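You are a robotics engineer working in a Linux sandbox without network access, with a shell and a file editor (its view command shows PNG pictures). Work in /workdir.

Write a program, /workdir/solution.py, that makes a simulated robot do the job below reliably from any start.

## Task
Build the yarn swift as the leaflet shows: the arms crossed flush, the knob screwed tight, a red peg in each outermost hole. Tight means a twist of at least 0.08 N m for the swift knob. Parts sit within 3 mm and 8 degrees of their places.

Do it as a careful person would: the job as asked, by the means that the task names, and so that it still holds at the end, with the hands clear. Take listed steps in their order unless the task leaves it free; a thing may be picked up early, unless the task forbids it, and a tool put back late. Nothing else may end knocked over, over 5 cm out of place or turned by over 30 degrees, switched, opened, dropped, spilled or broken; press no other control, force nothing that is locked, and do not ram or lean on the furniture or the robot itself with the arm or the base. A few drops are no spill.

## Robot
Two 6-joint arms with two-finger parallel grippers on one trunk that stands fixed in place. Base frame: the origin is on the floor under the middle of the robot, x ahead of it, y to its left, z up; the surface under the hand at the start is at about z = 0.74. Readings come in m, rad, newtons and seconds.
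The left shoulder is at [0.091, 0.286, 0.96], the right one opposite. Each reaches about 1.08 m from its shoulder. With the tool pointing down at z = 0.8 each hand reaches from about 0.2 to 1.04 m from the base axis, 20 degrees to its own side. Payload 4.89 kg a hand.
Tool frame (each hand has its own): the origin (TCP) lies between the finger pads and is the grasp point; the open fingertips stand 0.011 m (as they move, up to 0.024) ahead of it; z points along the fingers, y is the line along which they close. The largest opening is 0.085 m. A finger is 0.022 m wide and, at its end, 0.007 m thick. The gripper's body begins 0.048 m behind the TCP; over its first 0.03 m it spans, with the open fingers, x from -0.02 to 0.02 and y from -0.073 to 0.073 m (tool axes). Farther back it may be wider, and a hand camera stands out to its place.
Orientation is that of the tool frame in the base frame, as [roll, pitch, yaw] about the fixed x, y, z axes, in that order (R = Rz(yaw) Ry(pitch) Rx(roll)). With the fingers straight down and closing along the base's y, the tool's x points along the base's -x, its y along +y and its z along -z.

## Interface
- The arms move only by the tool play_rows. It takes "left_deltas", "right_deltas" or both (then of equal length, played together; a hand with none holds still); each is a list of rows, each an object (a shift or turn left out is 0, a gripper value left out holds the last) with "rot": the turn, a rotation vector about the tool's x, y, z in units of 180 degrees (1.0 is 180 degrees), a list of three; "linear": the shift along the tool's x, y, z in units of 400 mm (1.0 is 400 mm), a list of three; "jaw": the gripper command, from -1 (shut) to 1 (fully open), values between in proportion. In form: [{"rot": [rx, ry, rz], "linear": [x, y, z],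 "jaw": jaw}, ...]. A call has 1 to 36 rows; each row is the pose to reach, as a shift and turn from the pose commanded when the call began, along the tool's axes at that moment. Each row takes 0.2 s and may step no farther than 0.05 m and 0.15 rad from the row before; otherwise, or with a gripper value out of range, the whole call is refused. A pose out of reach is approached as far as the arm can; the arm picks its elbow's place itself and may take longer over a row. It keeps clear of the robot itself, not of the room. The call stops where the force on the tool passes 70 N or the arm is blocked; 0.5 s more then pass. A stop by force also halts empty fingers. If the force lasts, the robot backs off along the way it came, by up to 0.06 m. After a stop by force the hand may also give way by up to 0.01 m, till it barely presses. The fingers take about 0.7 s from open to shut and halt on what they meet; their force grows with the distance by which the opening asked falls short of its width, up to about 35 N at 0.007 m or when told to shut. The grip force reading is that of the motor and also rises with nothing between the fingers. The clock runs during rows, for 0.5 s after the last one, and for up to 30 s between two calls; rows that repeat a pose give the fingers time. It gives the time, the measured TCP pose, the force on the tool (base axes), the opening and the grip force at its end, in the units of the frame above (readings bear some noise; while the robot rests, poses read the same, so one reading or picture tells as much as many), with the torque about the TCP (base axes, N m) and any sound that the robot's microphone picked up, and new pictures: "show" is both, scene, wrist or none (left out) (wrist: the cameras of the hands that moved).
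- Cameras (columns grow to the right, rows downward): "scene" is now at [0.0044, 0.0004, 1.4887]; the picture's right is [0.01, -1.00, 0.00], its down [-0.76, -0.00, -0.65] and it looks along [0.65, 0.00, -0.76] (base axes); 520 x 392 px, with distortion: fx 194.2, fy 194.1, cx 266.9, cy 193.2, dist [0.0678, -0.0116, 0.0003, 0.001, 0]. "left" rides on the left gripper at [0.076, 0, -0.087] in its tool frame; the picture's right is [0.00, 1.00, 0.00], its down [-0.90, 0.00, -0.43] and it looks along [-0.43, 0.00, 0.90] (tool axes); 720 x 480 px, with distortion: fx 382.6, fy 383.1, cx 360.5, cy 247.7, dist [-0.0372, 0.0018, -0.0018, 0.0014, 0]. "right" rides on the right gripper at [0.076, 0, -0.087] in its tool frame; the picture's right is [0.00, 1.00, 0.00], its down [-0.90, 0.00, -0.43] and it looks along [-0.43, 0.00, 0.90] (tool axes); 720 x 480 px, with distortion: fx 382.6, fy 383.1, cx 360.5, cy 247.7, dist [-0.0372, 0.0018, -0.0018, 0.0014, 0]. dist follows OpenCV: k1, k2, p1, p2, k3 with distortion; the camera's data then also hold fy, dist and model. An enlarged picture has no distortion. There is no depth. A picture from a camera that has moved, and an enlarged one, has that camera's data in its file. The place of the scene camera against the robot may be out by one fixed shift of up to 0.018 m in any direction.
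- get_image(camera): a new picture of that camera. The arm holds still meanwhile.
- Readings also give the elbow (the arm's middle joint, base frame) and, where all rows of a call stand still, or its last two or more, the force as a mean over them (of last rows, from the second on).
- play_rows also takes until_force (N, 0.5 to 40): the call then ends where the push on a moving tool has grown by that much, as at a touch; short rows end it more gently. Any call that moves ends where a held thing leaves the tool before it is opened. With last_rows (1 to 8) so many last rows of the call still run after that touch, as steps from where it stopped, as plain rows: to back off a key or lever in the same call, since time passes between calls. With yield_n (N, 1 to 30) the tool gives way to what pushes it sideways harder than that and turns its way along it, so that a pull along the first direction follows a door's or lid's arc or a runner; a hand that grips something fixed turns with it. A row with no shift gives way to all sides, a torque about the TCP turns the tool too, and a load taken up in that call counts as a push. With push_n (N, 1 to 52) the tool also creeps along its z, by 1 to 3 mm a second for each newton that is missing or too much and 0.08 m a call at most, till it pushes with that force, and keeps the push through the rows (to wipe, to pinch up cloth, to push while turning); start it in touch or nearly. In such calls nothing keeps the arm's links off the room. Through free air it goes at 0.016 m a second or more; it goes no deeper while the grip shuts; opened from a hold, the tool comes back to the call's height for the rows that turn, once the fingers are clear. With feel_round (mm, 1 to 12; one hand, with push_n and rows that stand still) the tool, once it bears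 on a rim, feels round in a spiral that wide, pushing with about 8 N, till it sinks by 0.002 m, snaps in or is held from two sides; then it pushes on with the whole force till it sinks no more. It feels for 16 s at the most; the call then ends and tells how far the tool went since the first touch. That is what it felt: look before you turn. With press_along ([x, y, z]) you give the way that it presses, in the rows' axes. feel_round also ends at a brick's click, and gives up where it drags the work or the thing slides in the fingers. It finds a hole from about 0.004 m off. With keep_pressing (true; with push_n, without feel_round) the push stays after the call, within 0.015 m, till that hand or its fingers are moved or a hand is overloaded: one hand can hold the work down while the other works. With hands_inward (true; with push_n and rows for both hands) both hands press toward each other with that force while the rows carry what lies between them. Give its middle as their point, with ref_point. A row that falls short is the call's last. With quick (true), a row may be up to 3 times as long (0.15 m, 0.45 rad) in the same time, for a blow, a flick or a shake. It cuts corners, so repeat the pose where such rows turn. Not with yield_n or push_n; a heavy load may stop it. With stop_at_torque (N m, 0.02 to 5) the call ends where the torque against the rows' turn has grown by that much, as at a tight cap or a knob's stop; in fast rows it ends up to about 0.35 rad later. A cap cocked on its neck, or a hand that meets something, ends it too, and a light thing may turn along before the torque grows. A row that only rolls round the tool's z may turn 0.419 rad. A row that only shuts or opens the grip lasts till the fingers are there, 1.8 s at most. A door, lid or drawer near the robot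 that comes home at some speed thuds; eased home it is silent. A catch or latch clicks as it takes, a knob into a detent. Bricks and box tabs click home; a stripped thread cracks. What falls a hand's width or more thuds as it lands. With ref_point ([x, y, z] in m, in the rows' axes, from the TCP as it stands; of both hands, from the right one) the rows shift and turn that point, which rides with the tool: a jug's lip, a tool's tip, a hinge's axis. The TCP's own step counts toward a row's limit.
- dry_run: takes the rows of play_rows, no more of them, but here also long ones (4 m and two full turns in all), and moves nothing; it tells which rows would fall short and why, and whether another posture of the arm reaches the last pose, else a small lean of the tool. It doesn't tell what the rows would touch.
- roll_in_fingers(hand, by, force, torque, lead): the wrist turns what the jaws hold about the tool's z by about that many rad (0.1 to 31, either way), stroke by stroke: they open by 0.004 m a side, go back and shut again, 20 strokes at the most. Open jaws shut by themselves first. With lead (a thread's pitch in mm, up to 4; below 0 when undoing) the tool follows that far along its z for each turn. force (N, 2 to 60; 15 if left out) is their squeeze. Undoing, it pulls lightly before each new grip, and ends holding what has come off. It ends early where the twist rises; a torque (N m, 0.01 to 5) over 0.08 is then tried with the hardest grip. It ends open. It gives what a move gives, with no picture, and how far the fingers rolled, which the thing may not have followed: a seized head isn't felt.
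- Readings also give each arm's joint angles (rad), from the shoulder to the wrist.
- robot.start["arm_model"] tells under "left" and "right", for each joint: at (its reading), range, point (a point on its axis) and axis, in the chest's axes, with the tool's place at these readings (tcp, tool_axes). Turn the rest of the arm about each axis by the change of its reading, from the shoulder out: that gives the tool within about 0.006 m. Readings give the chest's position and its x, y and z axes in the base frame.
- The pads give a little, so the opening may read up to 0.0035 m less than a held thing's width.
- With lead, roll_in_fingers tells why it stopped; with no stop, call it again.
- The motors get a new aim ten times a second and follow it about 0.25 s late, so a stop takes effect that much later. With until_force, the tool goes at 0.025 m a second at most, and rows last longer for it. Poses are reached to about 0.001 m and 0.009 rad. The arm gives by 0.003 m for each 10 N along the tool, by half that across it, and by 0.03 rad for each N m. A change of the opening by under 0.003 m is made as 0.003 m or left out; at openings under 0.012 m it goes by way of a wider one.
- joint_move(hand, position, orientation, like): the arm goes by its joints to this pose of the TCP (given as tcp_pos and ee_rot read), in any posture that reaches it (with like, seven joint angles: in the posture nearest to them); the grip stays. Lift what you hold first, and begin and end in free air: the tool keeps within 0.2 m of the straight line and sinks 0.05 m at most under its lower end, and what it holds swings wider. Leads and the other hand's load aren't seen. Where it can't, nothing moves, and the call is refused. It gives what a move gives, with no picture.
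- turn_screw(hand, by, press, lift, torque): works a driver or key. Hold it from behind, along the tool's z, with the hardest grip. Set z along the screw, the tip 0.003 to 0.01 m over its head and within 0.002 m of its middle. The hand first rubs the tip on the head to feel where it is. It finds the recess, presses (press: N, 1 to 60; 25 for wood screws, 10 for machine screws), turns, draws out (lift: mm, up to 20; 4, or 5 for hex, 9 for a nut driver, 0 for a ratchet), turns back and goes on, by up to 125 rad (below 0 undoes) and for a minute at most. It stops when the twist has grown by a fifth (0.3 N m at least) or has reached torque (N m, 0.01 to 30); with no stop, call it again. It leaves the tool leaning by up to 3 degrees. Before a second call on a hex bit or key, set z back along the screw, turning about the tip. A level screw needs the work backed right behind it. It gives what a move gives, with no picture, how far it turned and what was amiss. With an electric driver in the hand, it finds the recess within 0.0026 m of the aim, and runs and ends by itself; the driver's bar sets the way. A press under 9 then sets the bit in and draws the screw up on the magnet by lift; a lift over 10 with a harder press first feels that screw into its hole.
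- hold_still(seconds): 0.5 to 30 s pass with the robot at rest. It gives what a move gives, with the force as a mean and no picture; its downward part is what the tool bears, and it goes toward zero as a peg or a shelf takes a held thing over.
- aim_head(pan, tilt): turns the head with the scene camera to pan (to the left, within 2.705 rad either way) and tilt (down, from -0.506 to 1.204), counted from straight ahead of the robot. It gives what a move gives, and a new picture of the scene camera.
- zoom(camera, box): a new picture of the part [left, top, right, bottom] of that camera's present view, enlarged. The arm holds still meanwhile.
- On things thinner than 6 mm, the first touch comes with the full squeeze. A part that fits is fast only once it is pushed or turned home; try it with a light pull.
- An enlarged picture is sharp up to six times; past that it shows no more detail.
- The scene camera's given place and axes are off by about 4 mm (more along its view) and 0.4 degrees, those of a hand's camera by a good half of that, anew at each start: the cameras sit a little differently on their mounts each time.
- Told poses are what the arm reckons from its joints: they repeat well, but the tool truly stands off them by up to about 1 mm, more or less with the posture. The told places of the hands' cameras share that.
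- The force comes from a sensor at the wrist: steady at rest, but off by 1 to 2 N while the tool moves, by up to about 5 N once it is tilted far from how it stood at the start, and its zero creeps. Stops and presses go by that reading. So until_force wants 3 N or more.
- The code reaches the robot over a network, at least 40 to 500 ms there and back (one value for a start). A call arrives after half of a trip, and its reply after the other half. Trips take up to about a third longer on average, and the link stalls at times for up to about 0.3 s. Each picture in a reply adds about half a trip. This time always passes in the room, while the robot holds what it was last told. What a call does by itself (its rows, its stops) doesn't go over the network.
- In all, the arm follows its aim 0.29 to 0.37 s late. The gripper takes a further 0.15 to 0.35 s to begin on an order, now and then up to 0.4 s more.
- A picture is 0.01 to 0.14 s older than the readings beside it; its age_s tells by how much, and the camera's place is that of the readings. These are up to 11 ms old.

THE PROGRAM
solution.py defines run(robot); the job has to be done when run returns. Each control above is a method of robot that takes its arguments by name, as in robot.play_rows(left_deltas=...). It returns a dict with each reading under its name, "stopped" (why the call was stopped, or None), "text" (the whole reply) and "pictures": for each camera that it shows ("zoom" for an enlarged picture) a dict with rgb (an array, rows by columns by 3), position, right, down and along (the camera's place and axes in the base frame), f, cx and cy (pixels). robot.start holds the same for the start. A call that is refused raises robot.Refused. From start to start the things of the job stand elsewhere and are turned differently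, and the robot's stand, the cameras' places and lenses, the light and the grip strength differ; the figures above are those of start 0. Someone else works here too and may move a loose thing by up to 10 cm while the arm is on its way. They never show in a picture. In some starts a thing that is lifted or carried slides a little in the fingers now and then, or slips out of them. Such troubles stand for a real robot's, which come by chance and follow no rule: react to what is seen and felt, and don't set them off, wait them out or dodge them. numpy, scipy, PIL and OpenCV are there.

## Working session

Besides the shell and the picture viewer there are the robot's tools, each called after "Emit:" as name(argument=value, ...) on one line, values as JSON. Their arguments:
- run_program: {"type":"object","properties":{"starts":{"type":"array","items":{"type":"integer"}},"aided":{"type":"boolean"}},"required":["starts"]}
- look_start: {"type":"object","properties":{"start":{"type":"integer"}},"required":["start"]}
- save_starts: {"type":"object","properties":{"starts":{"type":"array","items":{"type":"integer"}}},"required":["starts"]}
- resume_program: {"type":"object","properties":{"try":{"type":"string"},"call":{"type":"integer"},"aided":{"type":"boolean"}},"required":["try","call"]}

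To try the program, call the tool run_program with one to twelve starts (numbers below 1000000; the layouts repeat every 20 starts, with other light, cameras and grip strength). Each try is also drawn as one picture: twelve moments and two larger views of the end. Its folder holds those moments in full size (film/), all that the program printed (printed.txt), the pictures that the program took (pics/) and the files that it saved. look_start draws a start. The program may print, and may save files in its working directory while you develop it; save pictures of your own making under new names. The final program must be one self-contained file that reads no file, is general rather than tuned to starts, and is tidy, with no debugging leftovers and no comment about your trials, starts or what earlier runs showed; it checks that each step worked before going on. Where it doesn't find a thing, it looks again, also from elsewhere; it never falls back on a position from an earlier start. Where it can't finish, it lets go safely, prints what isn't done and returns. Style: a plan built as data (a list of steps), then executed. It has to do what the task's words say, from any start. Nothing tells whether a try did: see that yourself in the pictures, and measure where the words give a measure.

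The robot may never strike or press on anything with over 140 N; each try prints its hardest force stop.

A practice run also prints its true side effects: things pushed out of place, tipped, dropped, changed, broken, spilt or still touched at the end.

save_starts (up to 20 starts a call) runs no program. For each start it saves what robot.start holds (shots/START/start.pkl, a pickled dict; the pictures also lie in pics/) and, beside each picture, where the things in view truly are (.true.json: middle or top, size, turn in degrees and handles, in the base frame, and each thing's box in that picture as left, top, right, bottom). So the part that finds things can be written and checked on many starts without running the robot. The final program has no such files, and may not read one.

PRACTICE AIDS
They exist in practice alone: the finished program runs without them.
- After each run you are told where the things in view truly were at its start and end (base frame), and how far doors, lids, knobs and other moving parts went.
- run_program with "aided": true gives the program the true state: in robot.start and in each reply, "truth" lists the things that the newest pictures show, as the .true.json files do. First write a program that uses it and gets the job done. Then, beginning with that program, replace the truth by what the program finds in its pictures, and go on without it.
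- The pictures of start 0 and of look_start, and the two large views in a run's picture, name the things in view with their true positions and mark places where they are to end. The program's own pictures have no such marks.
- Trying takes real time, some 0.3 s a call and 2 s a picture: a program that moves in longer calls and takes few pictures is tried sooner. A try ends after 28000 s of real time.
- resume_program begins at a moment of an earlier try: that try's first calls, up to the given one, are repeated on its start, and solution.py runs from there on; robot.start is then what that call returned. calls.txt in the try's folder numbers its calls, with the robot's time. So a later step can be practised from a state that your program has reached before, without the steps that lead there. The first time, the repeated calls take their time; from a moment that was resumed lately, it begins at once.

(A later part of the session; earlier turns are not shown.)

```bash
                    thing.pose = shifted(thing.pose, shift)

    def find_swift(self, hand):
        """Finds the foot and how the arms on it are turned; gives the picture in which it did."""
        foot = self.bench["foot"]
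        foot.pose = upright(*foot.pose[:2, 3], TABLE, yaw_of(foot.pose))
        view, _ = self.spot(hand, foot)
        fit = view and measure(view, DISC, foot.pose, (0.005, 0.005, 0.008, 0, 0, 0), 0.015, reach=0.003)
        if not fit or fit.support < 0.4:
            raise foot.missed("is not to be seen")
        foot.follow(fit.pose)
        if self.bench["lower arm"].built:
            self.find_cross(view, np.pi / 4 if self.bench["upper arm"].built else np.pi / 2)
        foot.lost = False
        return view

    def find_cross(self, view, within):
        """Notes how far the arms have spun on the spindle."""
        lower = self.bench["lower arm"]
        ends = lower.shape.part(lambda x: np.abs(x) > 0.016)
        spins = [lower.pose @ upright(0, 0, 0, angle) for angle in np.arange(-within, within, 0.15)]
        steps = [upright(0, 0, 0, angle) for angle in np.arange(-0.08, 0.081, 0.008)]
        rough = max((search([view], ends, spin @ np.array(steps), 0.0015) for spin in spins), key=lambda fit: fit.support)
        fit = refine([view], ends, rough.pose, (0.001, 0.001, 0.001, 0.01, 0.01, 0.02), reach=0.002)
        note("   cross", fit.support, wrap(yaw_of(fit.pose) - yaw_of(lower.pose)))
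        if fit.support < 0.4:
            raise self.bench["foot"].missed("does not show its arms as it should")
        lower.pose = lower.pose @ upright(0, 0, 0, wrap(yaw_of(fit.pose) - yaw_of(lower.pose)))

    def find(self, hand, thing):
        """Makes sure where a part lies before the hand goes for it."""
        if thing.name == "foot":
            self.find_swift(hand)
        elif not thing.strayed:
            view, chart = self.spot(hand, thing.carrier or thing)
            if view is None:
                thing.missed("is not where it was")
            elif thing.name == "washer":
                bar = chart.find(Stamp("wood", 0.013, 0.018, 0.06), near=thing.pose, within=0.005)[0][1]
                thing.carrier.pose = upright(*thing.carrier.pose[:3, 3], yaw_of(bar))
            elif isinstance(thing.shape, Slat):
                thing.pose = measure(view, thing.shape, thing.pose, (0.005, 0.005, 0, 0, 0, 0.03), 0.01, 0.005).pose
        if thing.lost:
            self.locate(thing)

    def locate(self, thing):
        """Finds a part that has fallen or strayed, however it lies."""
        for guess in self.guesses(thing):
            sights = self.sights(thing, guess)
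            if len(sights) == 2:
                fit = resting_pose(thing, sights)
                print("   located", thing.name, fit.support, fit.pose[:3, 3], fit.pose[:3, 2])
                if fit.support > 0.5:
                    thing.ride(None, fit.pose)
                    thing.lost = False
                    return
        raise Trouble(f"the {thing.name} is nowhere to be seen")

    def alike(self, thing):
        return [t for t in self.bench.known([thing]) if thing.stamp.colour in t.colours]

    def guesses(self, thing):
        """Places to look: where the thing was last, where the head camera sees its like, and all over."""
        yield thing.pose
        yield self.bench.chart(self.head_views()[0], hidden=self.alike(thing)).find(thing.stamp)[0][1]
        for x, y in product((0.4, 0.7), (-0.35, 0.0, 0.35)):
            yield upright(x, y, TABLE)

    def sights(self, thing, guess):
        """Up to two enlarged pictures of the thing from different sides, each with its place on their chart."""
        bench, stamp = self.bench, thing.stamp
        sights, ways, along = [], [], guess[:3, 0] * isinstance(thing.shape, Slat)
        for attempt in range(5):
            if len(sights) == 2 or (attempt == 3 and not sights):
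                break
            hand = self.hand_for(guess) if not sights else hand
            view = self.look_down(hand, guess, 0.97, lambda way: (way @ along) ** 2 + sum(
                2 * max(way @ used + 0.5, 0) ** 2 for used in ways))
            ways.append(-hand.pose[:3, 0])
            if attempt == 0:
                self.take_note(bench.chart([view], guess, [t for t in bench.assembly() if t.built]), guess)
            score, place = bench.chart([view], guess, self.alike(thing)).find(stamp, near=guess)[0]
            note("   sight", score, place[:2, 3], apart(place, guess))
            if score > 0.4:
                if apart(place, guess) < 0.12:
                    others = [box for t in bench.known([thing]) for box in t.screens(-0.001)]
                    radius = max(stamp.length, stamp.width) / 2 + 0.02
                    sights.append((hand.look(place[:3, 3] + stamp.height * UP, radius, others), place))
                guess, along = place, place[:3, 0] * bool(stamp.length)
        return sights

    def calibrate(self, side):
        """Finds how the hand's camera sits on its mount, from the foot seen from several sides."""
        hand, foot = self.hands[side], self.bench["foot"]
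        sights = [(self.find_swift(hand), DISC)]
        x, y = foot.pose[:2, 3]
        for yaw in hand.posture(hand.pose).bearing + np.array([-1.3, 0.0, 1.3]):
            self.travel(hand, downward((x, y, 0.92), yaw))
            sights += [(hand.look((x, y, TABLE + 0.02), 0.085), DISC), (hand.look((x, y, 0.847), 0.02), THREAD)]
        values = np.r_[hand.mount, x, y]
        for slack in (0.008, 0.001):
            fits = []
            for view, shape in sights:
                view.correct(values[:6])
                play, reach = (0.003, 0.003, 0.006 * (shape is DISC), 0, 0, 0), 0.003 if shape is DISC else 0.0015
                fit = view.match(shape, measure(view, shape, upright(*values[6:], TABLE), play, slack, reach).pose, 4)
                fits += [(view, fit)] * bool(fit.support > 0.4)

            def errors(v):
                for view, _ in fits:
                    view.correct(v[:6])
                misfits = [view.errors(fit, upright(*v[6:], TABLE), 1.5) for view, fit in fits]
                return np.concatenate(misfits + [v[:3] / 0.004, v[3:6] / 0.005])

            values = least_squares(errors, values, x_scale=0.001).x
        note("   calibration", len(fits), np.sqrt(np.sum(errors(values) ** 2) / 36 / max(len(fits), 1)))
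        if len(fits) < 6 or np.sum(errors(values) ** 2) > 50 * len(fits):
            raise Trouble(f"the {side} camera's pictures of the foot disagree")
        hand.mount = values[:6]
        foot.follow(upright(*values[6:], TABLE))


EOF
cat > src/i_handler.py <<'EOF'
# ---------------------------------------------------------------- handling parts

class Handler(Finder):
    """Picks parts up, and turns those that have fallen the right way up again."""

    def pick(self, hand, thing, grasps):
        """The cost of the best of these grasps for the hand, and that grasp."""
        if not grasps:
            return np.inf, None
        beneath = [thing] + [t for t in self.bench.things.values() if t.is_on(thing)]
        cost, index = self.bench.best(hand, [g.tool for g in grasps], [10 * (1 + g.tool[2, 2]) + g.toil for g in grasps],
                                      grasps[0].width + 0.014, ignore=beneath, way=0.075)
        return cost, grasps[index]

    def take(self, hand, thing, grasp):
        """Closes the fingers on the thing, after a last close look at it."""
        opening, shape = grasp.width + 0.014, DISC if thing.name == "foot" else thing.shape
        held = inverse(grasp.tool) @ thing.pose
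        self.travel(hand, backed(grasp.tool, 0.07), width=opening, floor=OVER_ALL - 0.005)
        view = hand.look(apply(thing.pose, shape.height / 2 * UP), thing.close_up)
        turnable = isinstance(shape, Slat) or abs(thing.pose[2, 2]) < 0.9
        fit = measure(view, shape, thing.pose, (0.003, 0.003, 0.0005, 0, 0, 0.02 * turnable), 0.012)
        note("   close look", thing.name, fit.support, (fit.pose - thing.pose)[:3, 3] * 1000)
        if fit.support < 0.45:
            raise self.slighted(thing, "has moved")
        thing.pose = fit.pose
        tool = thing.pose @ inverse(held)
        hand.settle(backed(tool, 0.06), (0, 0, 0.08))
        touched = hand.feel(tool[:3, 3] - hand.pose[:3, 3], 5.0, 0.004)
        if touched and np.linalg.norm(tool[:3, 3] - hand.pose[:3, 3]) > 0.0025:
            hand.draw_back(0.06)
            raise self.slighted(thing, "is in the fingers' way")
        hand.set_jaws(0.0)
        if abs(hand.width - grasp.width) > 0.003:
            hand.set_jaws(opening)
            hand.draw_back(0.07)
            raise self.slighted(thing, "is not between the fingers")
        self.hold(hand, thing)

    @staticmethod
    def hold(hand, thing):
        """Notes that the hand has the thing; closing has brought it to the middle between the fingers."""
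        thing.ride(hand)
        thing.local[1, 3] -= apply(thing.local, thing.grip.height * UP)[1]
        hand.load = thing

    @staticmethod
    def slighted(thing, how):
        """The trouble when a grasp fails; from the second time on the thing counts as lost."""
        thing.slights += 1
        return thing.missed(how) if thing.strayed or thing.slights > 1 else Trouble(f"the {thing.name} {how}")

    @staticmethod
    def lift(hand):
        hand.rise(0.015 if hand.load.name == "foot" else 0.03)
        if hand.pose[2, 2] > -0.9:
            hand.draw_back(0.05)

    @staticmethod
    def let_go(hand, back=0.07):
        width = hand.width
        hand.release()
        hand.set_jaws(width + 0.014)
        hand.draw_back(back)

    def fetch(self, thing, goal):
        """Gets the thing into a hand so that it can be built in at goal, and tells which hand."""
        for _ in range(5):
            if isinstance(thing.carrier, Hand):
                if thing.usable:
                    return thing.carrier
                self.put_down(thing.carrier)
            self.find(self.hand_for(thing.pose, goal), thing)
            hand, grasps = self.hand_for(thing.pose, goal), list(thing.grasps())
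            cost, grasp = self.pick(hand, thing, [g for g in grasps if g.usable])
            thing.usable = cost < FORBIDDEN
            if not thing.usable:
                picks = {hand: self.pick(hand, thing, grasps) for hand in self.hands.values()}
                hand = min(picks, key=lambda hand: picks[hand][0])
                cost, grasp = picks[hand]
            note("   grasp", thing.name, hand.side, thing.usable, cost, grasp and grasp.tool[:3, 2], grasp and grasp.toil)
            if cost > FORBIDDEN:
                raise thing.missed("lies where no hand can grip it")
            self.take(hand, thing, grasp)
            self.lift(hand)
        raise Trouble(f"the {thing.name} cannot be got the right way up")

    def righting(self, hand):
        """The tool's attitude (at yaw 0) in which the load is as upright as it can be put down."""
        thing = hand.load
        across, up = thing.local[:3, 1], thing.local[:3, 2]
        if isinstance(thing.shape, Slat) and abs(up[1]) > 0.7:
            standing = downward((0, 0, 0), 0.0, np.arctan(-across[0] / across[2]))
            return pose(rotation=turn((0.73 * np.sign(up[1]), 0, 0))) @ standing
        lean = np.arctan2(up[0], -up[2])
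        tilts = [lean - np.sign(lean) * k * np.pi / 2 for k in range(thing.shape is PEG, 3)]
        return downward((0, 0, 0), 0.0, next((t for t in tilts if abs(t) < STEEPEST + 0.1), -np.sign(lean) * STEEPEST))

    def put_down(self, hand):
        """Puts the load down on a free spot, turned as far toward upright as this grip allows."""
        thing, bench = hand.load, self.bench
        if isinstance(thing.shape, Slat) and 0.6 < thing.local[2, 2] < 0.85:
            hand = self.hand_over(hand)
        attitude = self.righting(hand)
        below = np.vstack([apply(thing.local, thing.cloud)] + [box.points() for box in fingers(hand.width)])
        z = TABLE - apply(attitude, below)[:, 2].min()
        tools = [upright(x, y, z, yaw) @ attitude for x, y, yaw in product(
            np.arange(0.36, 0.77, 0.04), np.arange(-0.44, 0.41, 0.04), np.radians(np.arange(0, 360, 30)))]
        places = np.array(tools) @ thing.local
        biases = (bench.crowding(thing, places) + 0.5 * np.abs(places[:, 0, 2])
                  + np.linalg.norm(places[:, :2, 3] - thing.pose[:2, 3], axis=1)
                  + 1.5 * np.linalg.norm(places[:, :2, 3] - bench["foot"].pose[:2, 3], axis=1))
        tool = self.choose(hand, tools, biases, f"put the {thing.name} down", width=hand.width + 0.014,
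                           ignore=[thing], way=0.075)
        note("   put down", thing.name, tool[:3, 3], tool[:3, 2], (tool @ thing.local)[:3, 2])
        self.travel(hand, shifted(tool, 0.02 * UP))
        hand.feel_down(z - 0.004, 4.0, 0.002)
        self.let_go(hand)
        thing.missed("was put down")

    def hand_over(self, giver):
        """Turns an arm over: it hangs between the hands, and the other takes it from its other face."""
        thing, taker = giver.load, self.other(giver)
        self.travel(giver, downward((0.45, 0.0, 1.12), -giver.outward * np.pi / 2, -np.pi / 4))
        self.check_grip(giver, [giver.look()])
        in_part = inverse(thing.local)
        mirrored = pose((-2 * apply(in_part, (0, 0, 0.018))[0], 0, Slat.height), turn((np.pi, 0, 0)))
        tool = thing.pose @ mirrored @ in_part
        taker.move(backed(tool, 0.08), Slat.width + 0.02)
        if not taker.feel(tool[:3, 3] - taker.pose[:3, 3], 6.0, 0.005):
            taker.set_jaws(0.0)
        if abs(taker.width - Slat.width) > 0.003:
            taker.set_jaws(Slat.width + 0.02)
            taker.draw_back(0.08)
            raise Trouble(f"the {taker.side} hand missed the {thing.name}")
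        self.hold(taker, giver.release())
        giver.set_jaws(Slat.width + 0.02)
        giver.draw_back(0.1)
        return taker

    @staticmethod
    def check_grip(hand, views):
        """Measures how the load sits in the fingers now, since it may have slid."""
        thing, axes = hand.load, hand.pose[:3, :3]
        shape, best = thing.shape, None
        for ranges, tilts, play in SLIDES:
            place = search(views, shape, nearby(thing.pose, axes, ranges, 0.001, tilts), 0.001).pose
            fit = refine(views, shape, place, play, thing.pose, axes)
            l = inverse(hand.pose) @ fit.pose; note("   in hand", thing.name, round(fit.support, 2), (l[:3, 3] - thing.local[:3, 3]) * 1000, thing.local[:3, :3] @ turn_between(thing.local, l) * 1000)
            if best is None or fit.support > best.support + 0.08:
                best = fit
        if np.linalg.norm((best.pose - thing.pose)[:3, 3]) > 0.0022: print("   SLID", thing.name, best.support, axes.T @ (best.pose - thing.pose)[:3, 3] * 1000)
        thing.pose = best.pose
        if best.support < 0.35:
            thing.usable = False
            raise Trouble(f"the {thing.name} sits askew in the fingers")


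# How a part may sit in the fingers, likeliest first: as gripped, slid along them, slid any way.
# Each is the ranges of the search along the tool's axes, its tilts, and the play of the fit.
SLIDES = [((0, 0, 0), (0.0,), (0.0005, 0.0003, 0.0005, 0.003, 0.005, 0.003)),
          ((0, 0, 0.01), (0.0,), (0.0005, 0.0003, 0.004, 0.003, 0.01, 0.003)),
          ((0.01, 0, 0.01), np.arange(-0.21, 0.22, 0.03), (0.004, 0.001, 0.004, 0.01, 0.08, 0.01))]


EOF
cat > src/j_builder.py <<'EOF'
# ---------------------------------------------------------------- building the swift

class Builder(Handler):
    """The steps of the job."""

    def __init__(self, robot):
        super().__init__(robot)
        self.cross_yaw = 0.0

    def make_room(self):
        """Chooses how the arms are to cross, and moves the foot if they have too little room."""
        bench, foot = self.bench, self.bench["foot"]
        if foot.lost:
            self.find_swift(self.hand_for(foot.pose))
        here = foot.pose[:2, 3]
        sites = np.vstack([here, list(product(np.arange(0.4, 0.8, 0.015), np.arange(-0.2, 0.35, 0.015)))])
        yaws = np.radians(np.arange(0, 180, 7.5))
        costs, crowding = bench.site_costs(sites, yaws, self.hand_for(bench["block"].pose))
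        effort = 0.4 + crowding + 2 * np.linalg.norm(sites - here, axis=1)
        effort[0] = FORBIDDEN * isinstance(foot.carrier, Hand)
        site, yaw = np.unravel_index(np.argmin(costs + effort[:, None]), costs.shape)
        self.cross_yaw = yaws[yaw]
        note("   site", here, sites[site], np.degrees(yaws[yaw]), costs[site, yaw], costs[0].min())
        if site:
            goal = upright(*sites[site], TABLE, yaw_of(foot.pose))
            hand = self.fetch(foot, goal)
            tool = goal @ inverse(foot.local)
            self.travel(hand, shifted(tool, 0.015 * UP), floor=TABLE + 0.015)
            hand.feel_down(tool[2, 3] - 0.008, 3.0, 0.002)
            self.let_go(hand, 0.08)
            self.find_swift(hand)
            if apart(foot.pose, goal) > 0.015:
                raise Trouble("the foot is not where it was put")

    def found_at(self, thing, seat, within=0.003):
        """Looks for the thing if it is lost, and tells whether it has come to rest in its seat."""
        if self.bench["foot"].lost:
            self.find_swift(thing.carrier if isinstance(thing.carrier, Hand) else self.hand_for(seat()))
        if not thing.lost:
            return False
        self.locate(thing)
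        return np.linalg.norm((thing.pose - seat())[:3, 3]) < within and thing.pose[2, 2] > np.cos(0.1)

    def carry(self, hand, seats, aside, above):
        """Takes the load to a place beside and above the best of the seats, and tells which one that is."""
        thing, bench = hand.load, self.bench
        tools = [seat @ inverse(thing.local) for seat in seats]
        biases = [0.03 * abs(wrap(yaw_of(tool) - yaw_of(hand.pose))) for tool in tools]
        flat = [t for t in bench.assembly() if t.name != "knob" and t.shape is not PEG]
        cost, index = bench.best(hand, tools, biases, thing.grip.width + 0.014, flat + [thing], load_of(hand), 0.05)
        if cost > FORBIDDEN:
            thing.usable = False
            raise Trouble(f"the {hand.side} hand has no room to put the {thing.name} on")
        self.travel(hand, shifted(tools[index], aside * tools[index][:3, 1] + above * UP))
        return seats[index]

    def confirm(self, hand, thing, seat):
        """Checks in a close picture that a part which was let go sits in its seat."""
        shape = thing.shape
        view = hand.look(apply(seat, shape.height / 2 * UP), thing.close_up)
        place = search([view], shape, nearby(seat, np.eye(3), (0.002, 0.002, 0.008), 0.001), 0.001).pose
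        fit = refine([view], shape, place, (0.0007, 0.0007, 0.005, 0.01, 0.01, 0.03 * isinstance(shape, Slat)), seat)
        note("   confirm", thing.name, fit.support, (fit.pose - seat)[:3, 3] * 1000)
        thing.pose = seat
        if fit.support < 0.5 or abs(fit.pose[2, 3] - seat[2, 3]) > 0.003:
            raise thing.missed("does not sit in its place")

    def on_spindle(self, height, yaw=0.0):
        return upright(*self.bench["foot"].pose[:2, 3], TABLE + height, yaw)

    def lower_over_spindle(self, hand, height):
        """Lowers the load over the spindle until it rests at height over the table; gives its seat."""
        thing, foot, lower = hand.load, self.bench["foot"], self.bench["lower arm"]
        slat, entry = isinstance(thing.shape, Slat), FOOT.height - height
        if slat:
            yaws = (yaw_of(lower.pose) + np.pi / 2 if lower.built else self.cross_yaw) + np.array([0, np.pi])
        else:
            yaws = np.radians(np.arange(0, 360, 20))
        aside, above = (0.03, entry + 0.018) if slat else (0.0, entry + 0.035)
        yaw = yaw_of(self.carry(hand, [self.on_spindle(height, yaw) for yaw in yaws], aside, above))
        view = hand.look((thing.pose[:3, 3] + self.on_spindle(FOOT.height)[:3, 3]) / 2, thing.close_up)
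        self.check_grip(hand, [view])
        if thing.name == "knob" and (abs(thing.local[0, 3]) > 0.002 or abs(thing.local[0, 2]) > 0.06):
            thing.usable = False
            raise Trouble("the knob has slid off the wrist's axis")
        view.screens += thing.screens(0.001 if slat else -0.001)
        fit = measure(view, THREAD, foot.pose, (0.003, 0.003, 0, 0, 0, 0), 0.006)
        note("   thread", fit.support, (fit.pose - foot.pose)[:3, 3] * 1000)
        if fit.support < 0.5:
            raise foot.missed("is not where it was")
        foot.follow(fit.pose)
        if slat and lower.built:
            self.find_cross(view, 0.3)
            yaw += wrap(yaw_of(lower.pose) + np.pi / 2 - yaw, np.pi)
        seat = self.on_spindle(height, yaw)
        tool = seat @ inverse(thing.local)
        hand.settle(shifted(tool, (entry + 0.004) * UP), thing.local[:3, 3])
        z = tool[2, 3]
        tips = min(box.at(tool).points()[:, 2].min() for box in fingers(hand.width))
        home = z + 0.0025 + max(seat[2, 3] - tips, 0.0)
        stages = [(entry - 0.007, 0.001), (0.004, 0.002)] if entry > 0.01 else []
        for level, step in stages + [(-0.004, 0.001)]:
            if hand.feel_down(z + level, 4.0, step) and (hand.pose[2, 3] < home or hand.feel_down(z + level, 8.0, step)):
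                break
        note("   down", (hand.pose[:3, 3] - tool[:3, 3]) * 1000, (home - z) * 1000, hand.reads("force"))
        if hand.pose[2, 3] > home:
            hand.move(shifted(tool, (entry + 0.02) * UP), pace=0.01)
            raise Trouble(f"the {thing.name} did not slide home")
        return seat

    def thread_on(self, name, height):
        """Puts a part on the spindle, with its underside at height over the table."""
        bench = self.bench
        thing = bench[name]
        if not self.found_at(thing, lambda: self.on_spindle(height)):
            hand = self.fetch(thing, bench["foot"].pose)
            seat = self.lower_over_spindle(hand, height)
            self.let_go(hand)
            self.confirm(hand, thing, seat)
        thing.ride(bench["lower arm" if name == "upper arm" else "foot"], self.on_spindle(height, yaw_of(thing.pose)))
        thing.built = True

    def screw_on(self, start, end):
        """Sets the knob on the thread at the height start, runs it down to end and twists it tight."""
        knob, foot = self.bench["knob"], self.bench["foot"]
        if self.found_at(knob, lambda: self.on_spindle((start + end) / 2), 0.007):
            hand = self.hand_for(knob.pose)
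            _, grasp = self.pick(hand, knob, [g for g in knob.grasps() if g.usable])
            self.take(hand, knob, grasp)
        else:
            hand = self.fetch(knob, foot.pose)
            self.lower_over_spindle(hand, start)
        hand.release()
        x, y = foot.pose[:2, 3]
        for _ in range(6):
            reply = self.link.call("roll_in_fingers", hand=hand.side, by=12, force=20, torque=0.05, lead=1.25)
            note("   roll", reply["stopped"], reply.get("fingers rolled"), (hand.pose[:3, 3] - (x, y, 0)) * 1000)
            hand.move(downward((x, y, hand.pose[2, 3]), yaw_of(hand.pose)))
            if reply["stopped"]:
                break
        seat = self.on_spindle(end)
        tool = downward((x, y, seat[2, 3] + 0.038), hand.posture(hand.pose).bearing + 0.6)
        hand.move(backed(tool, 0.05), knob.grip.width + 0.014, pace=0.015)
        self.confirm(hand, knob, seat)
        hand.feel_down(tool[2, 3], 5.0, 0.004)
        hand.set_jaws(0.0)
        grip = hand.pose
        stopped = hand.play([grip] * 4 + [grip @ upright(0, 0, 0, 0.025 * k) for k in range(1, 33)],
                            push_n=15, stop_at_torque=0.16)
        note("   twist", stopped, turn_between(grip, hand.pose), hand.reads("wrist_torque"))
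        hand.set_jaws(knob.grip.width + 0.016)
        hand.draw_back(0.07)
        if "torque" not in (stopped or ""):
            foot.missed("may have turned")
            raise knob.missed("did not get tight")
        self.find_swift(hand)
        knob.ride(foot, self.on_spindle(end))
        knob.built = True

    def set_peg(self, name, side):
        """Puts a peg into the outermost hole at one end of an arm."""
        bench, arm = self.bench, self.bench[name]
        hole = pose((side * Slat.holes[-1], 0, Slat.height - TENON))
        peg = min((peg for peg in bench.pegs if not peg.built),
                  key=lambda peg: (peg.carrier is bench["block"] and not peg.lost, apart(peg.pose, bench["foot"].pose)))
        if not self.found_at(peg, lambda: arm.pose @ hole):
            hand = self.fetch(peg, arm.pose @ hole)
            seat = self.lower_into_hole(hand, arm, hole)
            self.let_go(hand)
            self.confirm(hand, peg, seat)
        peg.ride(arm)
        peg.built = True

    def lower_into_hole(self, hand, arm, hole):
        """Lowers the peg that the hand holds into a hole of the arm; gives its seat."""
        peg, foot = hand.load, self.bench["foot"]
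        spins = [upright(0, 0, 0, yaw) for yaw in np.radians(np.arange(0, 360, 20))]
        seat = self.carry(hand, [arm.pose @ hole @ spin for spin in spins], 0.0, TENON + 0.025)
        whole, view = hand.look(), hand.look(apply(seat, 0.028 * UP), 0.05)
        self.check_grip(hand, [whole, view])
        view.screens += peg.screens()
        end = arm.shape.part(lambda x: x * np.sign(hole[0, 3]) > 0.07)
        fit = measure(view, end, arm.pose, (0.003, 0.003, 0.002, 0.005, 0.005, 0.01), 0.012)
        note("   hole", fit.support, ((fit.pose - arm.pose) @ hole)[:3, 3] * 1000)
        if fit.support < 0.6:
            raise foot.missed("is not where it was")
        seat = upright(*(fit.pose @ hole)[:3, 3], yaw_of(seat))
        tool = seat @ inverse(peg.local)
        hand.settle(shifted(tool, (TENON + 0.004) * UP), peg.local[:3, 3])
        touched = hand.feel_down(tool[2, 3] + TENON - 0.006, 3.0, 0.001)
        view = hand.look(apply(seat, TENON * UP), 0.05, peg.screens())
        pressed = search([view], end, nearby(fit.pose, np.eye(3), (0.002, 0.002, 0.007), 0.001), 0.001).pose
        pressed = refine([view], end, pressed, (0.001, 0.001, 0.004, 0.01, 0.01, 0.01), fit.pose).pose
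        note("   entry", touched, ((pressed - fit.pose) @ hole)[:3, 3] * 1000, hand.reads("force"))
        if ((fit.pose - pressed) @ hole)[2, 3] > 0.003:
            hand.rise(0.03)
            raise Trouble("the peg missed its hole")
        touched = hand.feel_down(tool[2, 3] - 0.0015, 3.0, 0.001)
        note("   home", touched, (hand.pose[2, 3] - tool[2, 3]) * 1000, hand.reads("force"))
        return seat

    def withdraw(self):
        """Puts down whatever is still held, and takes the hands clear."""
        for hand in self.hands.values():
            if hand.load:
                self.put_down(hand)
        for hand in self.hands.values():
            self.park(hand)


EOF
cat > src/k_plan.py <<'EOF'
# ---------------------------------------------------------------- the plan

PLAN = [
    ("find the parts", Builder.survey, ()),
    ("calibrate the left camera", Builder.calibrate, ("left",)),
    ("calibrate the right camera", Builder.calibrate, ("right",)),
    ("stand the foot where the arms have room", Builder.make_room, ()),
    ("put the washer on the spindle", Builder.thread_on, ("washer", 0.070)),
    ("put on the arm with its notch up", Builder.thread_on, ("lower arm", 0.074)),
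    ("cross it with the arm with its notch down", Builder.thread_on, ("upper arm", 0.074)),
    ("put on the collar", Builder.thread_on, ("collar", 0.090)),
    ("screw the knob tight", Builder.screw_on, (0.110, 0.103)),
    ("set the first peg", Builder.set_peg, ("lower arm", 1)),
    ("set the second peg", Builder.set_peg, ("lower arm", -1)),
    ("set the third peg", Builder.set_peg, ("upper arm", 1)),
    ("set the fourth peg", Builder.set_peg, ("upper arm", -1)),
    ("take the hands clear", Builder.withdraw, ()),
]
ATTEMPTS = 6


def attempt(builder, title, action, arguments):
    """Tries a step until it has worked, and tells whether it has."""
    for _ in range(ATTEMPTS):
        try:
            action(builder, *arguments)
        except Trouble as trouble:
            print(f"{title}: {trouble}")
        else:
            print("done:", title)
            return True
    return False


def run(robot):
    builder = Builder(robot)
    for index, step in enumerate(PLAN):
        if not attempt(builder, *step):
            attempt(builder, *PLAN[-1])
            print("not done:", "; ".join(title for title, _, _ in PLAN[index:-1] or PLAN[-1:]))
            return
EOF
python - <<'EOF'
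from ed import *
sub('src/f_bench.py',"        self.built = self.lost = self.strayed = False\n","        self.built = self.lost = self.strayed = self.usable = False\n        self.slights = 0\n")
sub('src/b_shapes.py',"REST = Solid(","TENON = 0.015\nREST = Solid(")
s=open('zdev.py').read().replace("Job.__init__","Builder.__init__")
open('zdev.py','w').write(s)
s=open('dv.py').read().replace("for f in sorted","note=print\nfor f in sorted")
open('dv.py','w').write(s)
EOF
./mk.sh; python -m pyflakes solution.py; cat t6.py
```

```text
1803 solution.py
from dv import *
import json
ST={'swift foot':Stamp('wood',.015,.15),'swift arm':Stamp('wood',.01,.03,.38),'white glide washer':Stamp('white',.017,.038),'brass collar':Stamp('brass',.008,.026),'swift knob':Stamp('dark',.022,.034),'peg block':Stamp('dark',.014,.052,.2)}
LEAF=Stamp('white',0,.03,.42,True)
def survey(pics,truth):
    t0=time.time(); vs=[View(p) for p in pics]
    ch=Chart(vs,(.12,-.7),(1.15,.78)); lo,hi=ch.table_edges()
    sc,lf=Chart(vs,(.5,lo[1]),hi-.015).find(LEAF)[0]
    for v in vs: v.screens=[b.at(lf) for b in LEAFLET.boxes()]
    ch=Chart(vs,lo+.015,hi-.015); s=f'{lo[0]:.2f} {hi} leaf {sc:.2f}'
    off=None
    for n,st in ST.items():
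        f=ch.find(st,count=3 if 'arm' in n else 2); s+=f' |{n.split()[-1]} '+' '.join(f'{a:.2f}' for a,_ in f)
        for t in truth.get(n,[]):
            d=min([p[:2,3]-t['centre'][:2] for _,p in f[:-1]],key=np.linalg.norm)
            if off is None: off=d
            s+=f' e{np.linalg.norm(d-off)*1000:.0f}'
    for t in truth.get('swift leaflet',[]): s+=f" leaf {(apply(lf,(0,.015-.0965,0))[:2]-t['centre'][:2]-off)*1000} {np.degrees(yaw_of(lf))-t['yaw']%180:.1f}"
    print(s,f'{time.time()-t0:.1f}s'); return vs,lf
for s in (20,23,27):
    D=[d for d in pickle.load(open(f'runs/011_start{s}/data.pkl','rb')) if d['tag']=='tile']
    T={}
    for d in D:
        for k,v in d['truth'].items():
            if len(v)>len(T.get(k,[])): T[k]=v
    survey([d['pic'] for d in D],T)
ims=[]
for i in range(20):
    T={}
    try:
        for t in json.load(open(f'shots/{i}/pics/000_scene.true.json'))['things']: T.setdefault(t['name'],[]).append(t)
    except FileNotFoundError: pass
    vs,lf=survey([pickle.load(open(f'shots/{i}/start.pkl','rb'))['pictures']['scene']],T)
    if i in(1,7,15):
        im=cv2.resize(vs[0].rgb,None,fx=4,fy=4,interpolation=cv2.INTER_CUBIC)
        for b in LEAFLET.boxes():
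            for u,v in vs[0].project(b.at(lf).points()): cv2.circle(im,(int(u*4+1.5),int(v*4+1.5)),2,(255,0,255),-1)
        ims.append(im[280:760,720:1440])
sheet(ims,'pics/a.png',cols=3,sc=.7)
python3.13: No module named pyflakes
```

```bash
cd /workdir && wc -l src/*.py && cat mk.sh && cat src/a_head.py src/b_shapes.py
```

```text
  105 src/a_head.py
  196 src/b_shapes.py
  183 src/c_view.py
  119 src/d_chart.py
  146 src/e_hand.py
  263 src/f_bench.py
   39 src/g_mover.py
  292 src/h_finder.py
  165 src/i_handler.py
  210 src/j_builder.py
   41 src/k_plan.py
 1759 total
#!/bin/sh
cd /workdir; cat src/*.py > solution.py
[ "$1" = final ] || cat zdev.py >> solution.py
python -c "import ast;ast.parse(open('solution.py').read())" && wc -l solution.py
"""Builds the yarn swift: washer, both arms, collar and knob on the foot's spindle, then four pegs.

The head camera maps the table. Each hand's camera is calibrated on the foot and then measures
every part on the table, again in the fingers, and the place where it is to go. Lengths are in m.
"""
from dataclasses import dataclass
from itertools import product

import cv2
import numpy as np
from scipy import ndimage
from scipy.optimize import least_squares
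from scipy.spatial import cKDTree
from scipy.spatial.transform import Rotation

TABLE = 0.74
UP = np.array([0.0, 0.0, 1.0])
OVER_ALL = 0.87  # a height that clears the spindle and the pegs in their block
STEEPEST = 0.98  # the greatest tilt of a tool that works on the table
FORBIDDEN = 100.0  # the cost of what must not be done


class Trouble(Exception):
    """A step did not work out; it may be tried again."""


# ---------------------------------------------------------------- poses (4 x 4 matrices)

def pose(position=(0, 0, 0), rotation=np.eye(3)):
    result = np.eye(4)
    result[:3, :3], result[:3, 3] = rotation, position
    return result


def turn(vector):
    return Rotation.from_rotvec(vector).as_matrix()


def turn_between(a, b):
    """The rotation vector that takes pose a to pose b, in a's axes."""
    return Rotation.from_matrix(a[:3, :3].T @ b[:3, :3]).as_rotvec()


def upright(x, y, z, yaw=0.0):
    return pose((x, y, z), turn(yaw * UP))


def downward(position, yaw, pitch=0.0):
    """A tool pose with the fingers down. At yaw 0 the camera is on the robot's side."""
    return pose(position, turn(yaw * UP) @ turn((0, pitch, 0)) @ np.diag([-1.0, 1.0, -1.0]))


def shifted(frame, shift):
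    return pose(frame[:3, 3] + shift, frame[:3, :3])


def backed(tool, by):
    """The tool pose drawn back along its fingers."""
    return shifted(tool, -by * tool[:3, 2])


def at_height(frame, z):
    return shifted(frame, (z - frame[2, 3]) * UP)


def apply(frame, points):
    return np.asarray(points) @ frame[:3, :3].T + frame[:3, 3]


def inverse(frame):
    return pose(-frame[:3, :3].T @ frame[:3, 3], frame[:3, :3].T)


def yaw_of(frame):
    return np.arctan2(-frame[0, 1], frame[1, 1])


def wrap(angle, period=2 * np.pi):
    return (angle + period / 2) % period - period / 2


def heading(angle):
    return np.array([np.cos(angle), np.sin(angle), 0.0])


def unit(vectors):
    return vectors / (np.linalg.norm(vectors, axis=-1, keepdims=True) + 1e-12)


def pointing(axis):
    """A rotation that takes the z axis to this direction."""
    bearing, tilt = np.arctan2(axis[1], axis[0]), np.arccos(np.clip(axis[2], -1, 1))
    return turn(bearing * UP) @ turn((0, tilt, 0))


def apart(a, b):
    """The distance of two poses, seen from above."""
    return np.linalg.norm(a[:2, 3] - b[:2, 3])


def shortfall(value, wanted, least):
    """A cost: nothing at the wanted value or more, 1 at the least, and forbidding below that."""
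    return np.maximum((wanted - value) / (wanted - least), 0) ** 2 + FORBIDDEN * (value < least)


# ---------------------------------------------------------------- shapes of the parts

def ring(radius, z, x=0.0, count=48):
    """Points and tangents of a level circle."""
    angle = np.linspace(0, 2 * np.pi, count, endpoint=False)
    cos, sin = np.cos(angle), np.sin(angle)
    return (np.column_stack([x + radius * cos, radius * sin, np.full(count, z)]),
            np.column_stack([-sin, cos, np.zeros(count)]))


def line(start, end, spacing):
    """Points and tangents of a straight edge."""
    start, end = np.array(start, float), np.array(end, float)
    length = np.linalg.norm(end - start)
    count = max(1, round(length / spacing))
    share = (np.arange(count)[:, None] + 0.5) / count
    return start + share * (end - start), np.tile((end - start) / length, (count, 1))


def joined(edges):
    return np.vstack([edge[0] for edge in edges]), np.vstack([edge[1] for edge in edges])


def unhidden(edges, eye, inside):
    """Those of the edge points, with their tangents, that the shape's own inside does not hide from eye."""
    points, tangents = edges
    ahead = points[:, None] + unit(eye - points)[:, None] * np.linspace(0.001, 0.06, 40)[:, None]
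    shown = ~inside(ahead).any(1)
    return points[shown], tangents[shown]


class Box:
    """A box between two corners, in the axes of frame."""

    def __init__(self, low, high, frame=np.eye(4)):
        self.low, self.high = np.minimum(low, high), np.maximum(low, high)
        self.frame = frame

    def at(self, frame):
        return Box(self.low, self.high, frame @ self.frame)

    def grown(self, by):
        return Box(self.low - by, self.high + by, self.frame)

    def points(self, spacing=np.inf):
        """Points all through the box; its corners, if no spacing is given."""
        axes = [np.linspace(a, b, int((b - a) / spacing) + 2) for a, b in zip(self.low, self.high)]
        return apply(self.frame, np.stack(np.meshgrid(*axes), -1).reshape(-1, 3))

    def distance(self, points):
        """How near the points come; below zero if one is inside."""
        local = apply(inverse(self.frame), points)
        out = np.maximum(self.low - local, local - self.high)
        return (np.linalg.norm(np.maximum(out, 0), axis=1) + np.minimum(out.max(1), 0)).min(initial=1.0)

    def hides(self, points, eye):
        back = inverse(self.frame)
        start = apply(back, eye)
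        rays = apply(back, points) - start + 1e-12
        a, b = (self.low - start) / rays, (self.high - start) / rays
        return np.maximum(np.minimum(a, b).max(-1), 0) < np.minimum(np.maximum(a, b).min(-1), 1)


def slab(length, width, height):
    return Box((-length / 2, -width / 2, 0), (length / 2, width / 2, height))


class Turned:
    """A round part, given by its profile and the rims on its top, each as (radius, height) in mm."""

    def __init__(self, profile, rims=(), spacing=0.001, stepped=False):
        profile = np.array(profile, float) / 1000
        self.profile = np.vstack([[0, profile[0, 1]], profile, [0, profile[-1, 1]]])
        self.rims = [ring(r / 1000, z / 1000, count=24) for r, z in rims]
        self.spacing = spacing
        self.radius, self.height = profile.max(0)
        self.tiers = profile[1::2] if stepped else [profile.max(0)]

    def radius_at(self, z):
        return np.interp(z, self.profile[:, 1], self.profile[:, 0], left=0, right=0)

    def inside(self, points):
        return np.hypot(points[..., 0], points[..., 1]) < self.radius_at(points[..., 2]) - 0.0001

    def outline(self, eye):
        """Points and tangents of the edges that show from eye, in the part's own axes."""
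        start, step = self.profile[:-1], np.diff(self.profile, axis=0)
        outward = np.column_stack([step[:, 1], -step[:, 0]])
        offset = outward[:, 1] * (eye[2] - start[:, 1]) - outward[:, 0] * start[:, 0]
        reach, bearing = np.hypot(eye[0], eye[1]), np.arctan2(eye[1], eye[0])
        edges = []
        for face in range(1, len(start)):
            (radius, z), end = start[face], self.profile[face + 1]
            points, tangents = ring(radius, z, count=max(12, int(2 * np.pi * radius / self.spacing)))
            toward = points[:, :2] @ eye[:2] / radius
            before, after = (outward[k, 0] * toward + offset[k] > 0 for k in (face - 1, face))
            edges.append((points[before != after], tangents[before != after]))
            if abs(offset[face]) < abs(outward[face, 0] * reach):
                half = np.arccos(-offset[face] / (outward[face, 0] * reach))
                for side in (heading(bearing - half), heading(bearing + half)):
                    edges.append(line(radius * side + z * UP, end[0] * side + end[1] * UP, self.spacing))
        return joined([unhidden(joined(edges), eye, self.inside)] + self.rims)

    def points(self):
        heights = np.linspace(1e-5, self.height - 1e-5, int(self.height / 0.005) + 2)
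        return np.vstack([ring(r, z, count=max(8, int(r * 900)))[0]
                          for r, z in zip(self.radius_at(heights), heights)])

    def boxes(self):
        return [slab(2 * radius, radius, top).at(upright(0, 0, 0, k * np.pi / 3))
                for radius, top in self.tiers for k in range(3)]


class Slat:
    """A swift arm; keep chooses the edges to use by their place along it."""
    length, width, height, notch = 0.38, 0.028, 0.016, 0.0292
    holes, hole_radius, bore_radius = (0.09, 0.13, 0.17), 0.00525, 0.00445

    def __init__(self, notch_up, keep=np.isfinite, spacing=0.003):
        self.notch_up = notch_up
        side, half, gap, floor = self.width / 2, self.length / 2, self.notch / 2, self.height / 2
        cut, whole = (self.height, 0) if notch_up else (0, self.height)
        corners = [(half, whole), (half, cut), (gap, cut), (gap, floor)]
        corners += [(-x, z) for x, z in corners[::-1]]
        edges = [line((x, y, z), (next_x, y, next_z), spacing) for y in (-side, side)
                 for (x, z), (next_x, next_z) in zip(corners, corners[1:] + corners[:1])]
        edges += [line((x, -side, z), (x, side, z), spacing / 2) for x, z in corners if z != floor]
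        edges += [ring(self.hole_radius, z, sign * x, 28) for x in self.holes for sign in (-1, 1) for z in (cut, whole)]
        edges += [ring(self.bore_radius, z, count=28) for z in (floor, whole)]
        points, tangents = joined(edges)
        self.edges = points[keep(points[:, 0])], tangents[keep(points[:, 0])]

    def part(self, keep, spacing=0.002):
        return Slat(self.notch_up, keep, spacing)

    def inside(self, points):
        x, y, z = np.abs(points[..., 0]), points[..., 1], points[..., 2] - self.height / 2
        solid = (x < self.length / 2) & (np.abs(y) < self.width / 2) & (np.abs(z) < self.height / 2)
        solid &= (x > self.notch / 2) | ((z > 0) != self.notch_up)
        for middle in self.holes:
            solid &= np.hypot(x - middle, y) > self.hole_radius
        return solid & (np.hypot(x, y) > self.bore_radius)

    def outline(self, eye):
        return unhidden(self.edges, eye, self.inside)

    def points(self):
        return self.boxes()[0].points(0.008)

    def boxes(self):
        return [slab(self.length, self.width, self.height)]


class Solid:
    """Something made of boxes, which only has to be kept clear of."""

    def __init__(self, *boxes):
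        self.parts = list(boxes)

    def points(self):
        return np.vstack([box.points(0.01) for box in self.parts])

    def boxes(self):
        return self.parts


def finger_reach(width):
    """How far the fingertips stand ahead of the TCP."""
    return 0.024 - 0.013 * ((width - 0.009) / 0.076) ** 2


def fingers(width):
    tip, gap = finger_reach(width), width / 2
    stages = (0.011, 0.009, tip - 0.02, tip), (0.012, 0.016, tip - 0.038, tip - 0.02), (0.02, 0.04, -0.048, tip - 0.038)
    return [Box((-half, side * gap, back), (half, side * (gap + thick), front))
            for half, thick, back, front in stages for side in (-1, 1)]


GRIPPER = [Box((-0.025, -0.073, -0.11), (0.025, 0.073, -0.048)),
           Box((-0.045, -0.045, -0.30), (0.045, 0.045, -0.085)),
           Box((0.03, -0.03, -0.13), (0.10, 0.03, -0.078))]

DISC = Turned([(73.8, 0), (74.75, 1), (74.75, 17.8), (74.5, 19.1), (73.75, 20.2), (71.4, 21.2)], spacing=0.003)
THREAD = Turned([(4.05, 100.3), (4.05, 110.4), (2.9, 114)], spacing=0.0005)
FOOT = Turned([(75, 0), (75, 21), (21, 21.1), (21, 70), (4, 70.1), (4, 114)], stepped=True)
WASHER = Turned([(18.1, 0), (19, 0.9), (19, 3.1), (18.1, 4)], rims=[(4.44, 2.5)])
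COLLAR = Turned([(11.83, 0), (12.93, 1.1), (12.93, 10.9), (11.83, 12)])
KNOB = Turned([(9.94, 0), (9.94, 14), (16.87, 19.4), (16.87, 28), (15.1, 31.4), (10, 34)])
PEG = Turned([(3.8, 0), (5, 1.5), (5, 14.99), (8.1, 15), (6.64, 94.75), (2.8, 101)])
TENON = 0.015
REST = Solid(slab(0.06, 0.06, 0.006), slab(0.06, 0.018, 0.013))
BLOCK = Solid(slab(0.2, 0.05, 0.024))
LEAFLET = Solid(Box((-0.21, -0.001, 0), (0.21, 0.001, 0.297), pose((0, 0.022, 0), turn((0.468, 0, 0)))),
                Box((-0.21, -0.001, 0), (0.21, 0.001, 0.271), pose((0, -0.171, 0), turn((-0.219, 0, 0)))))
```

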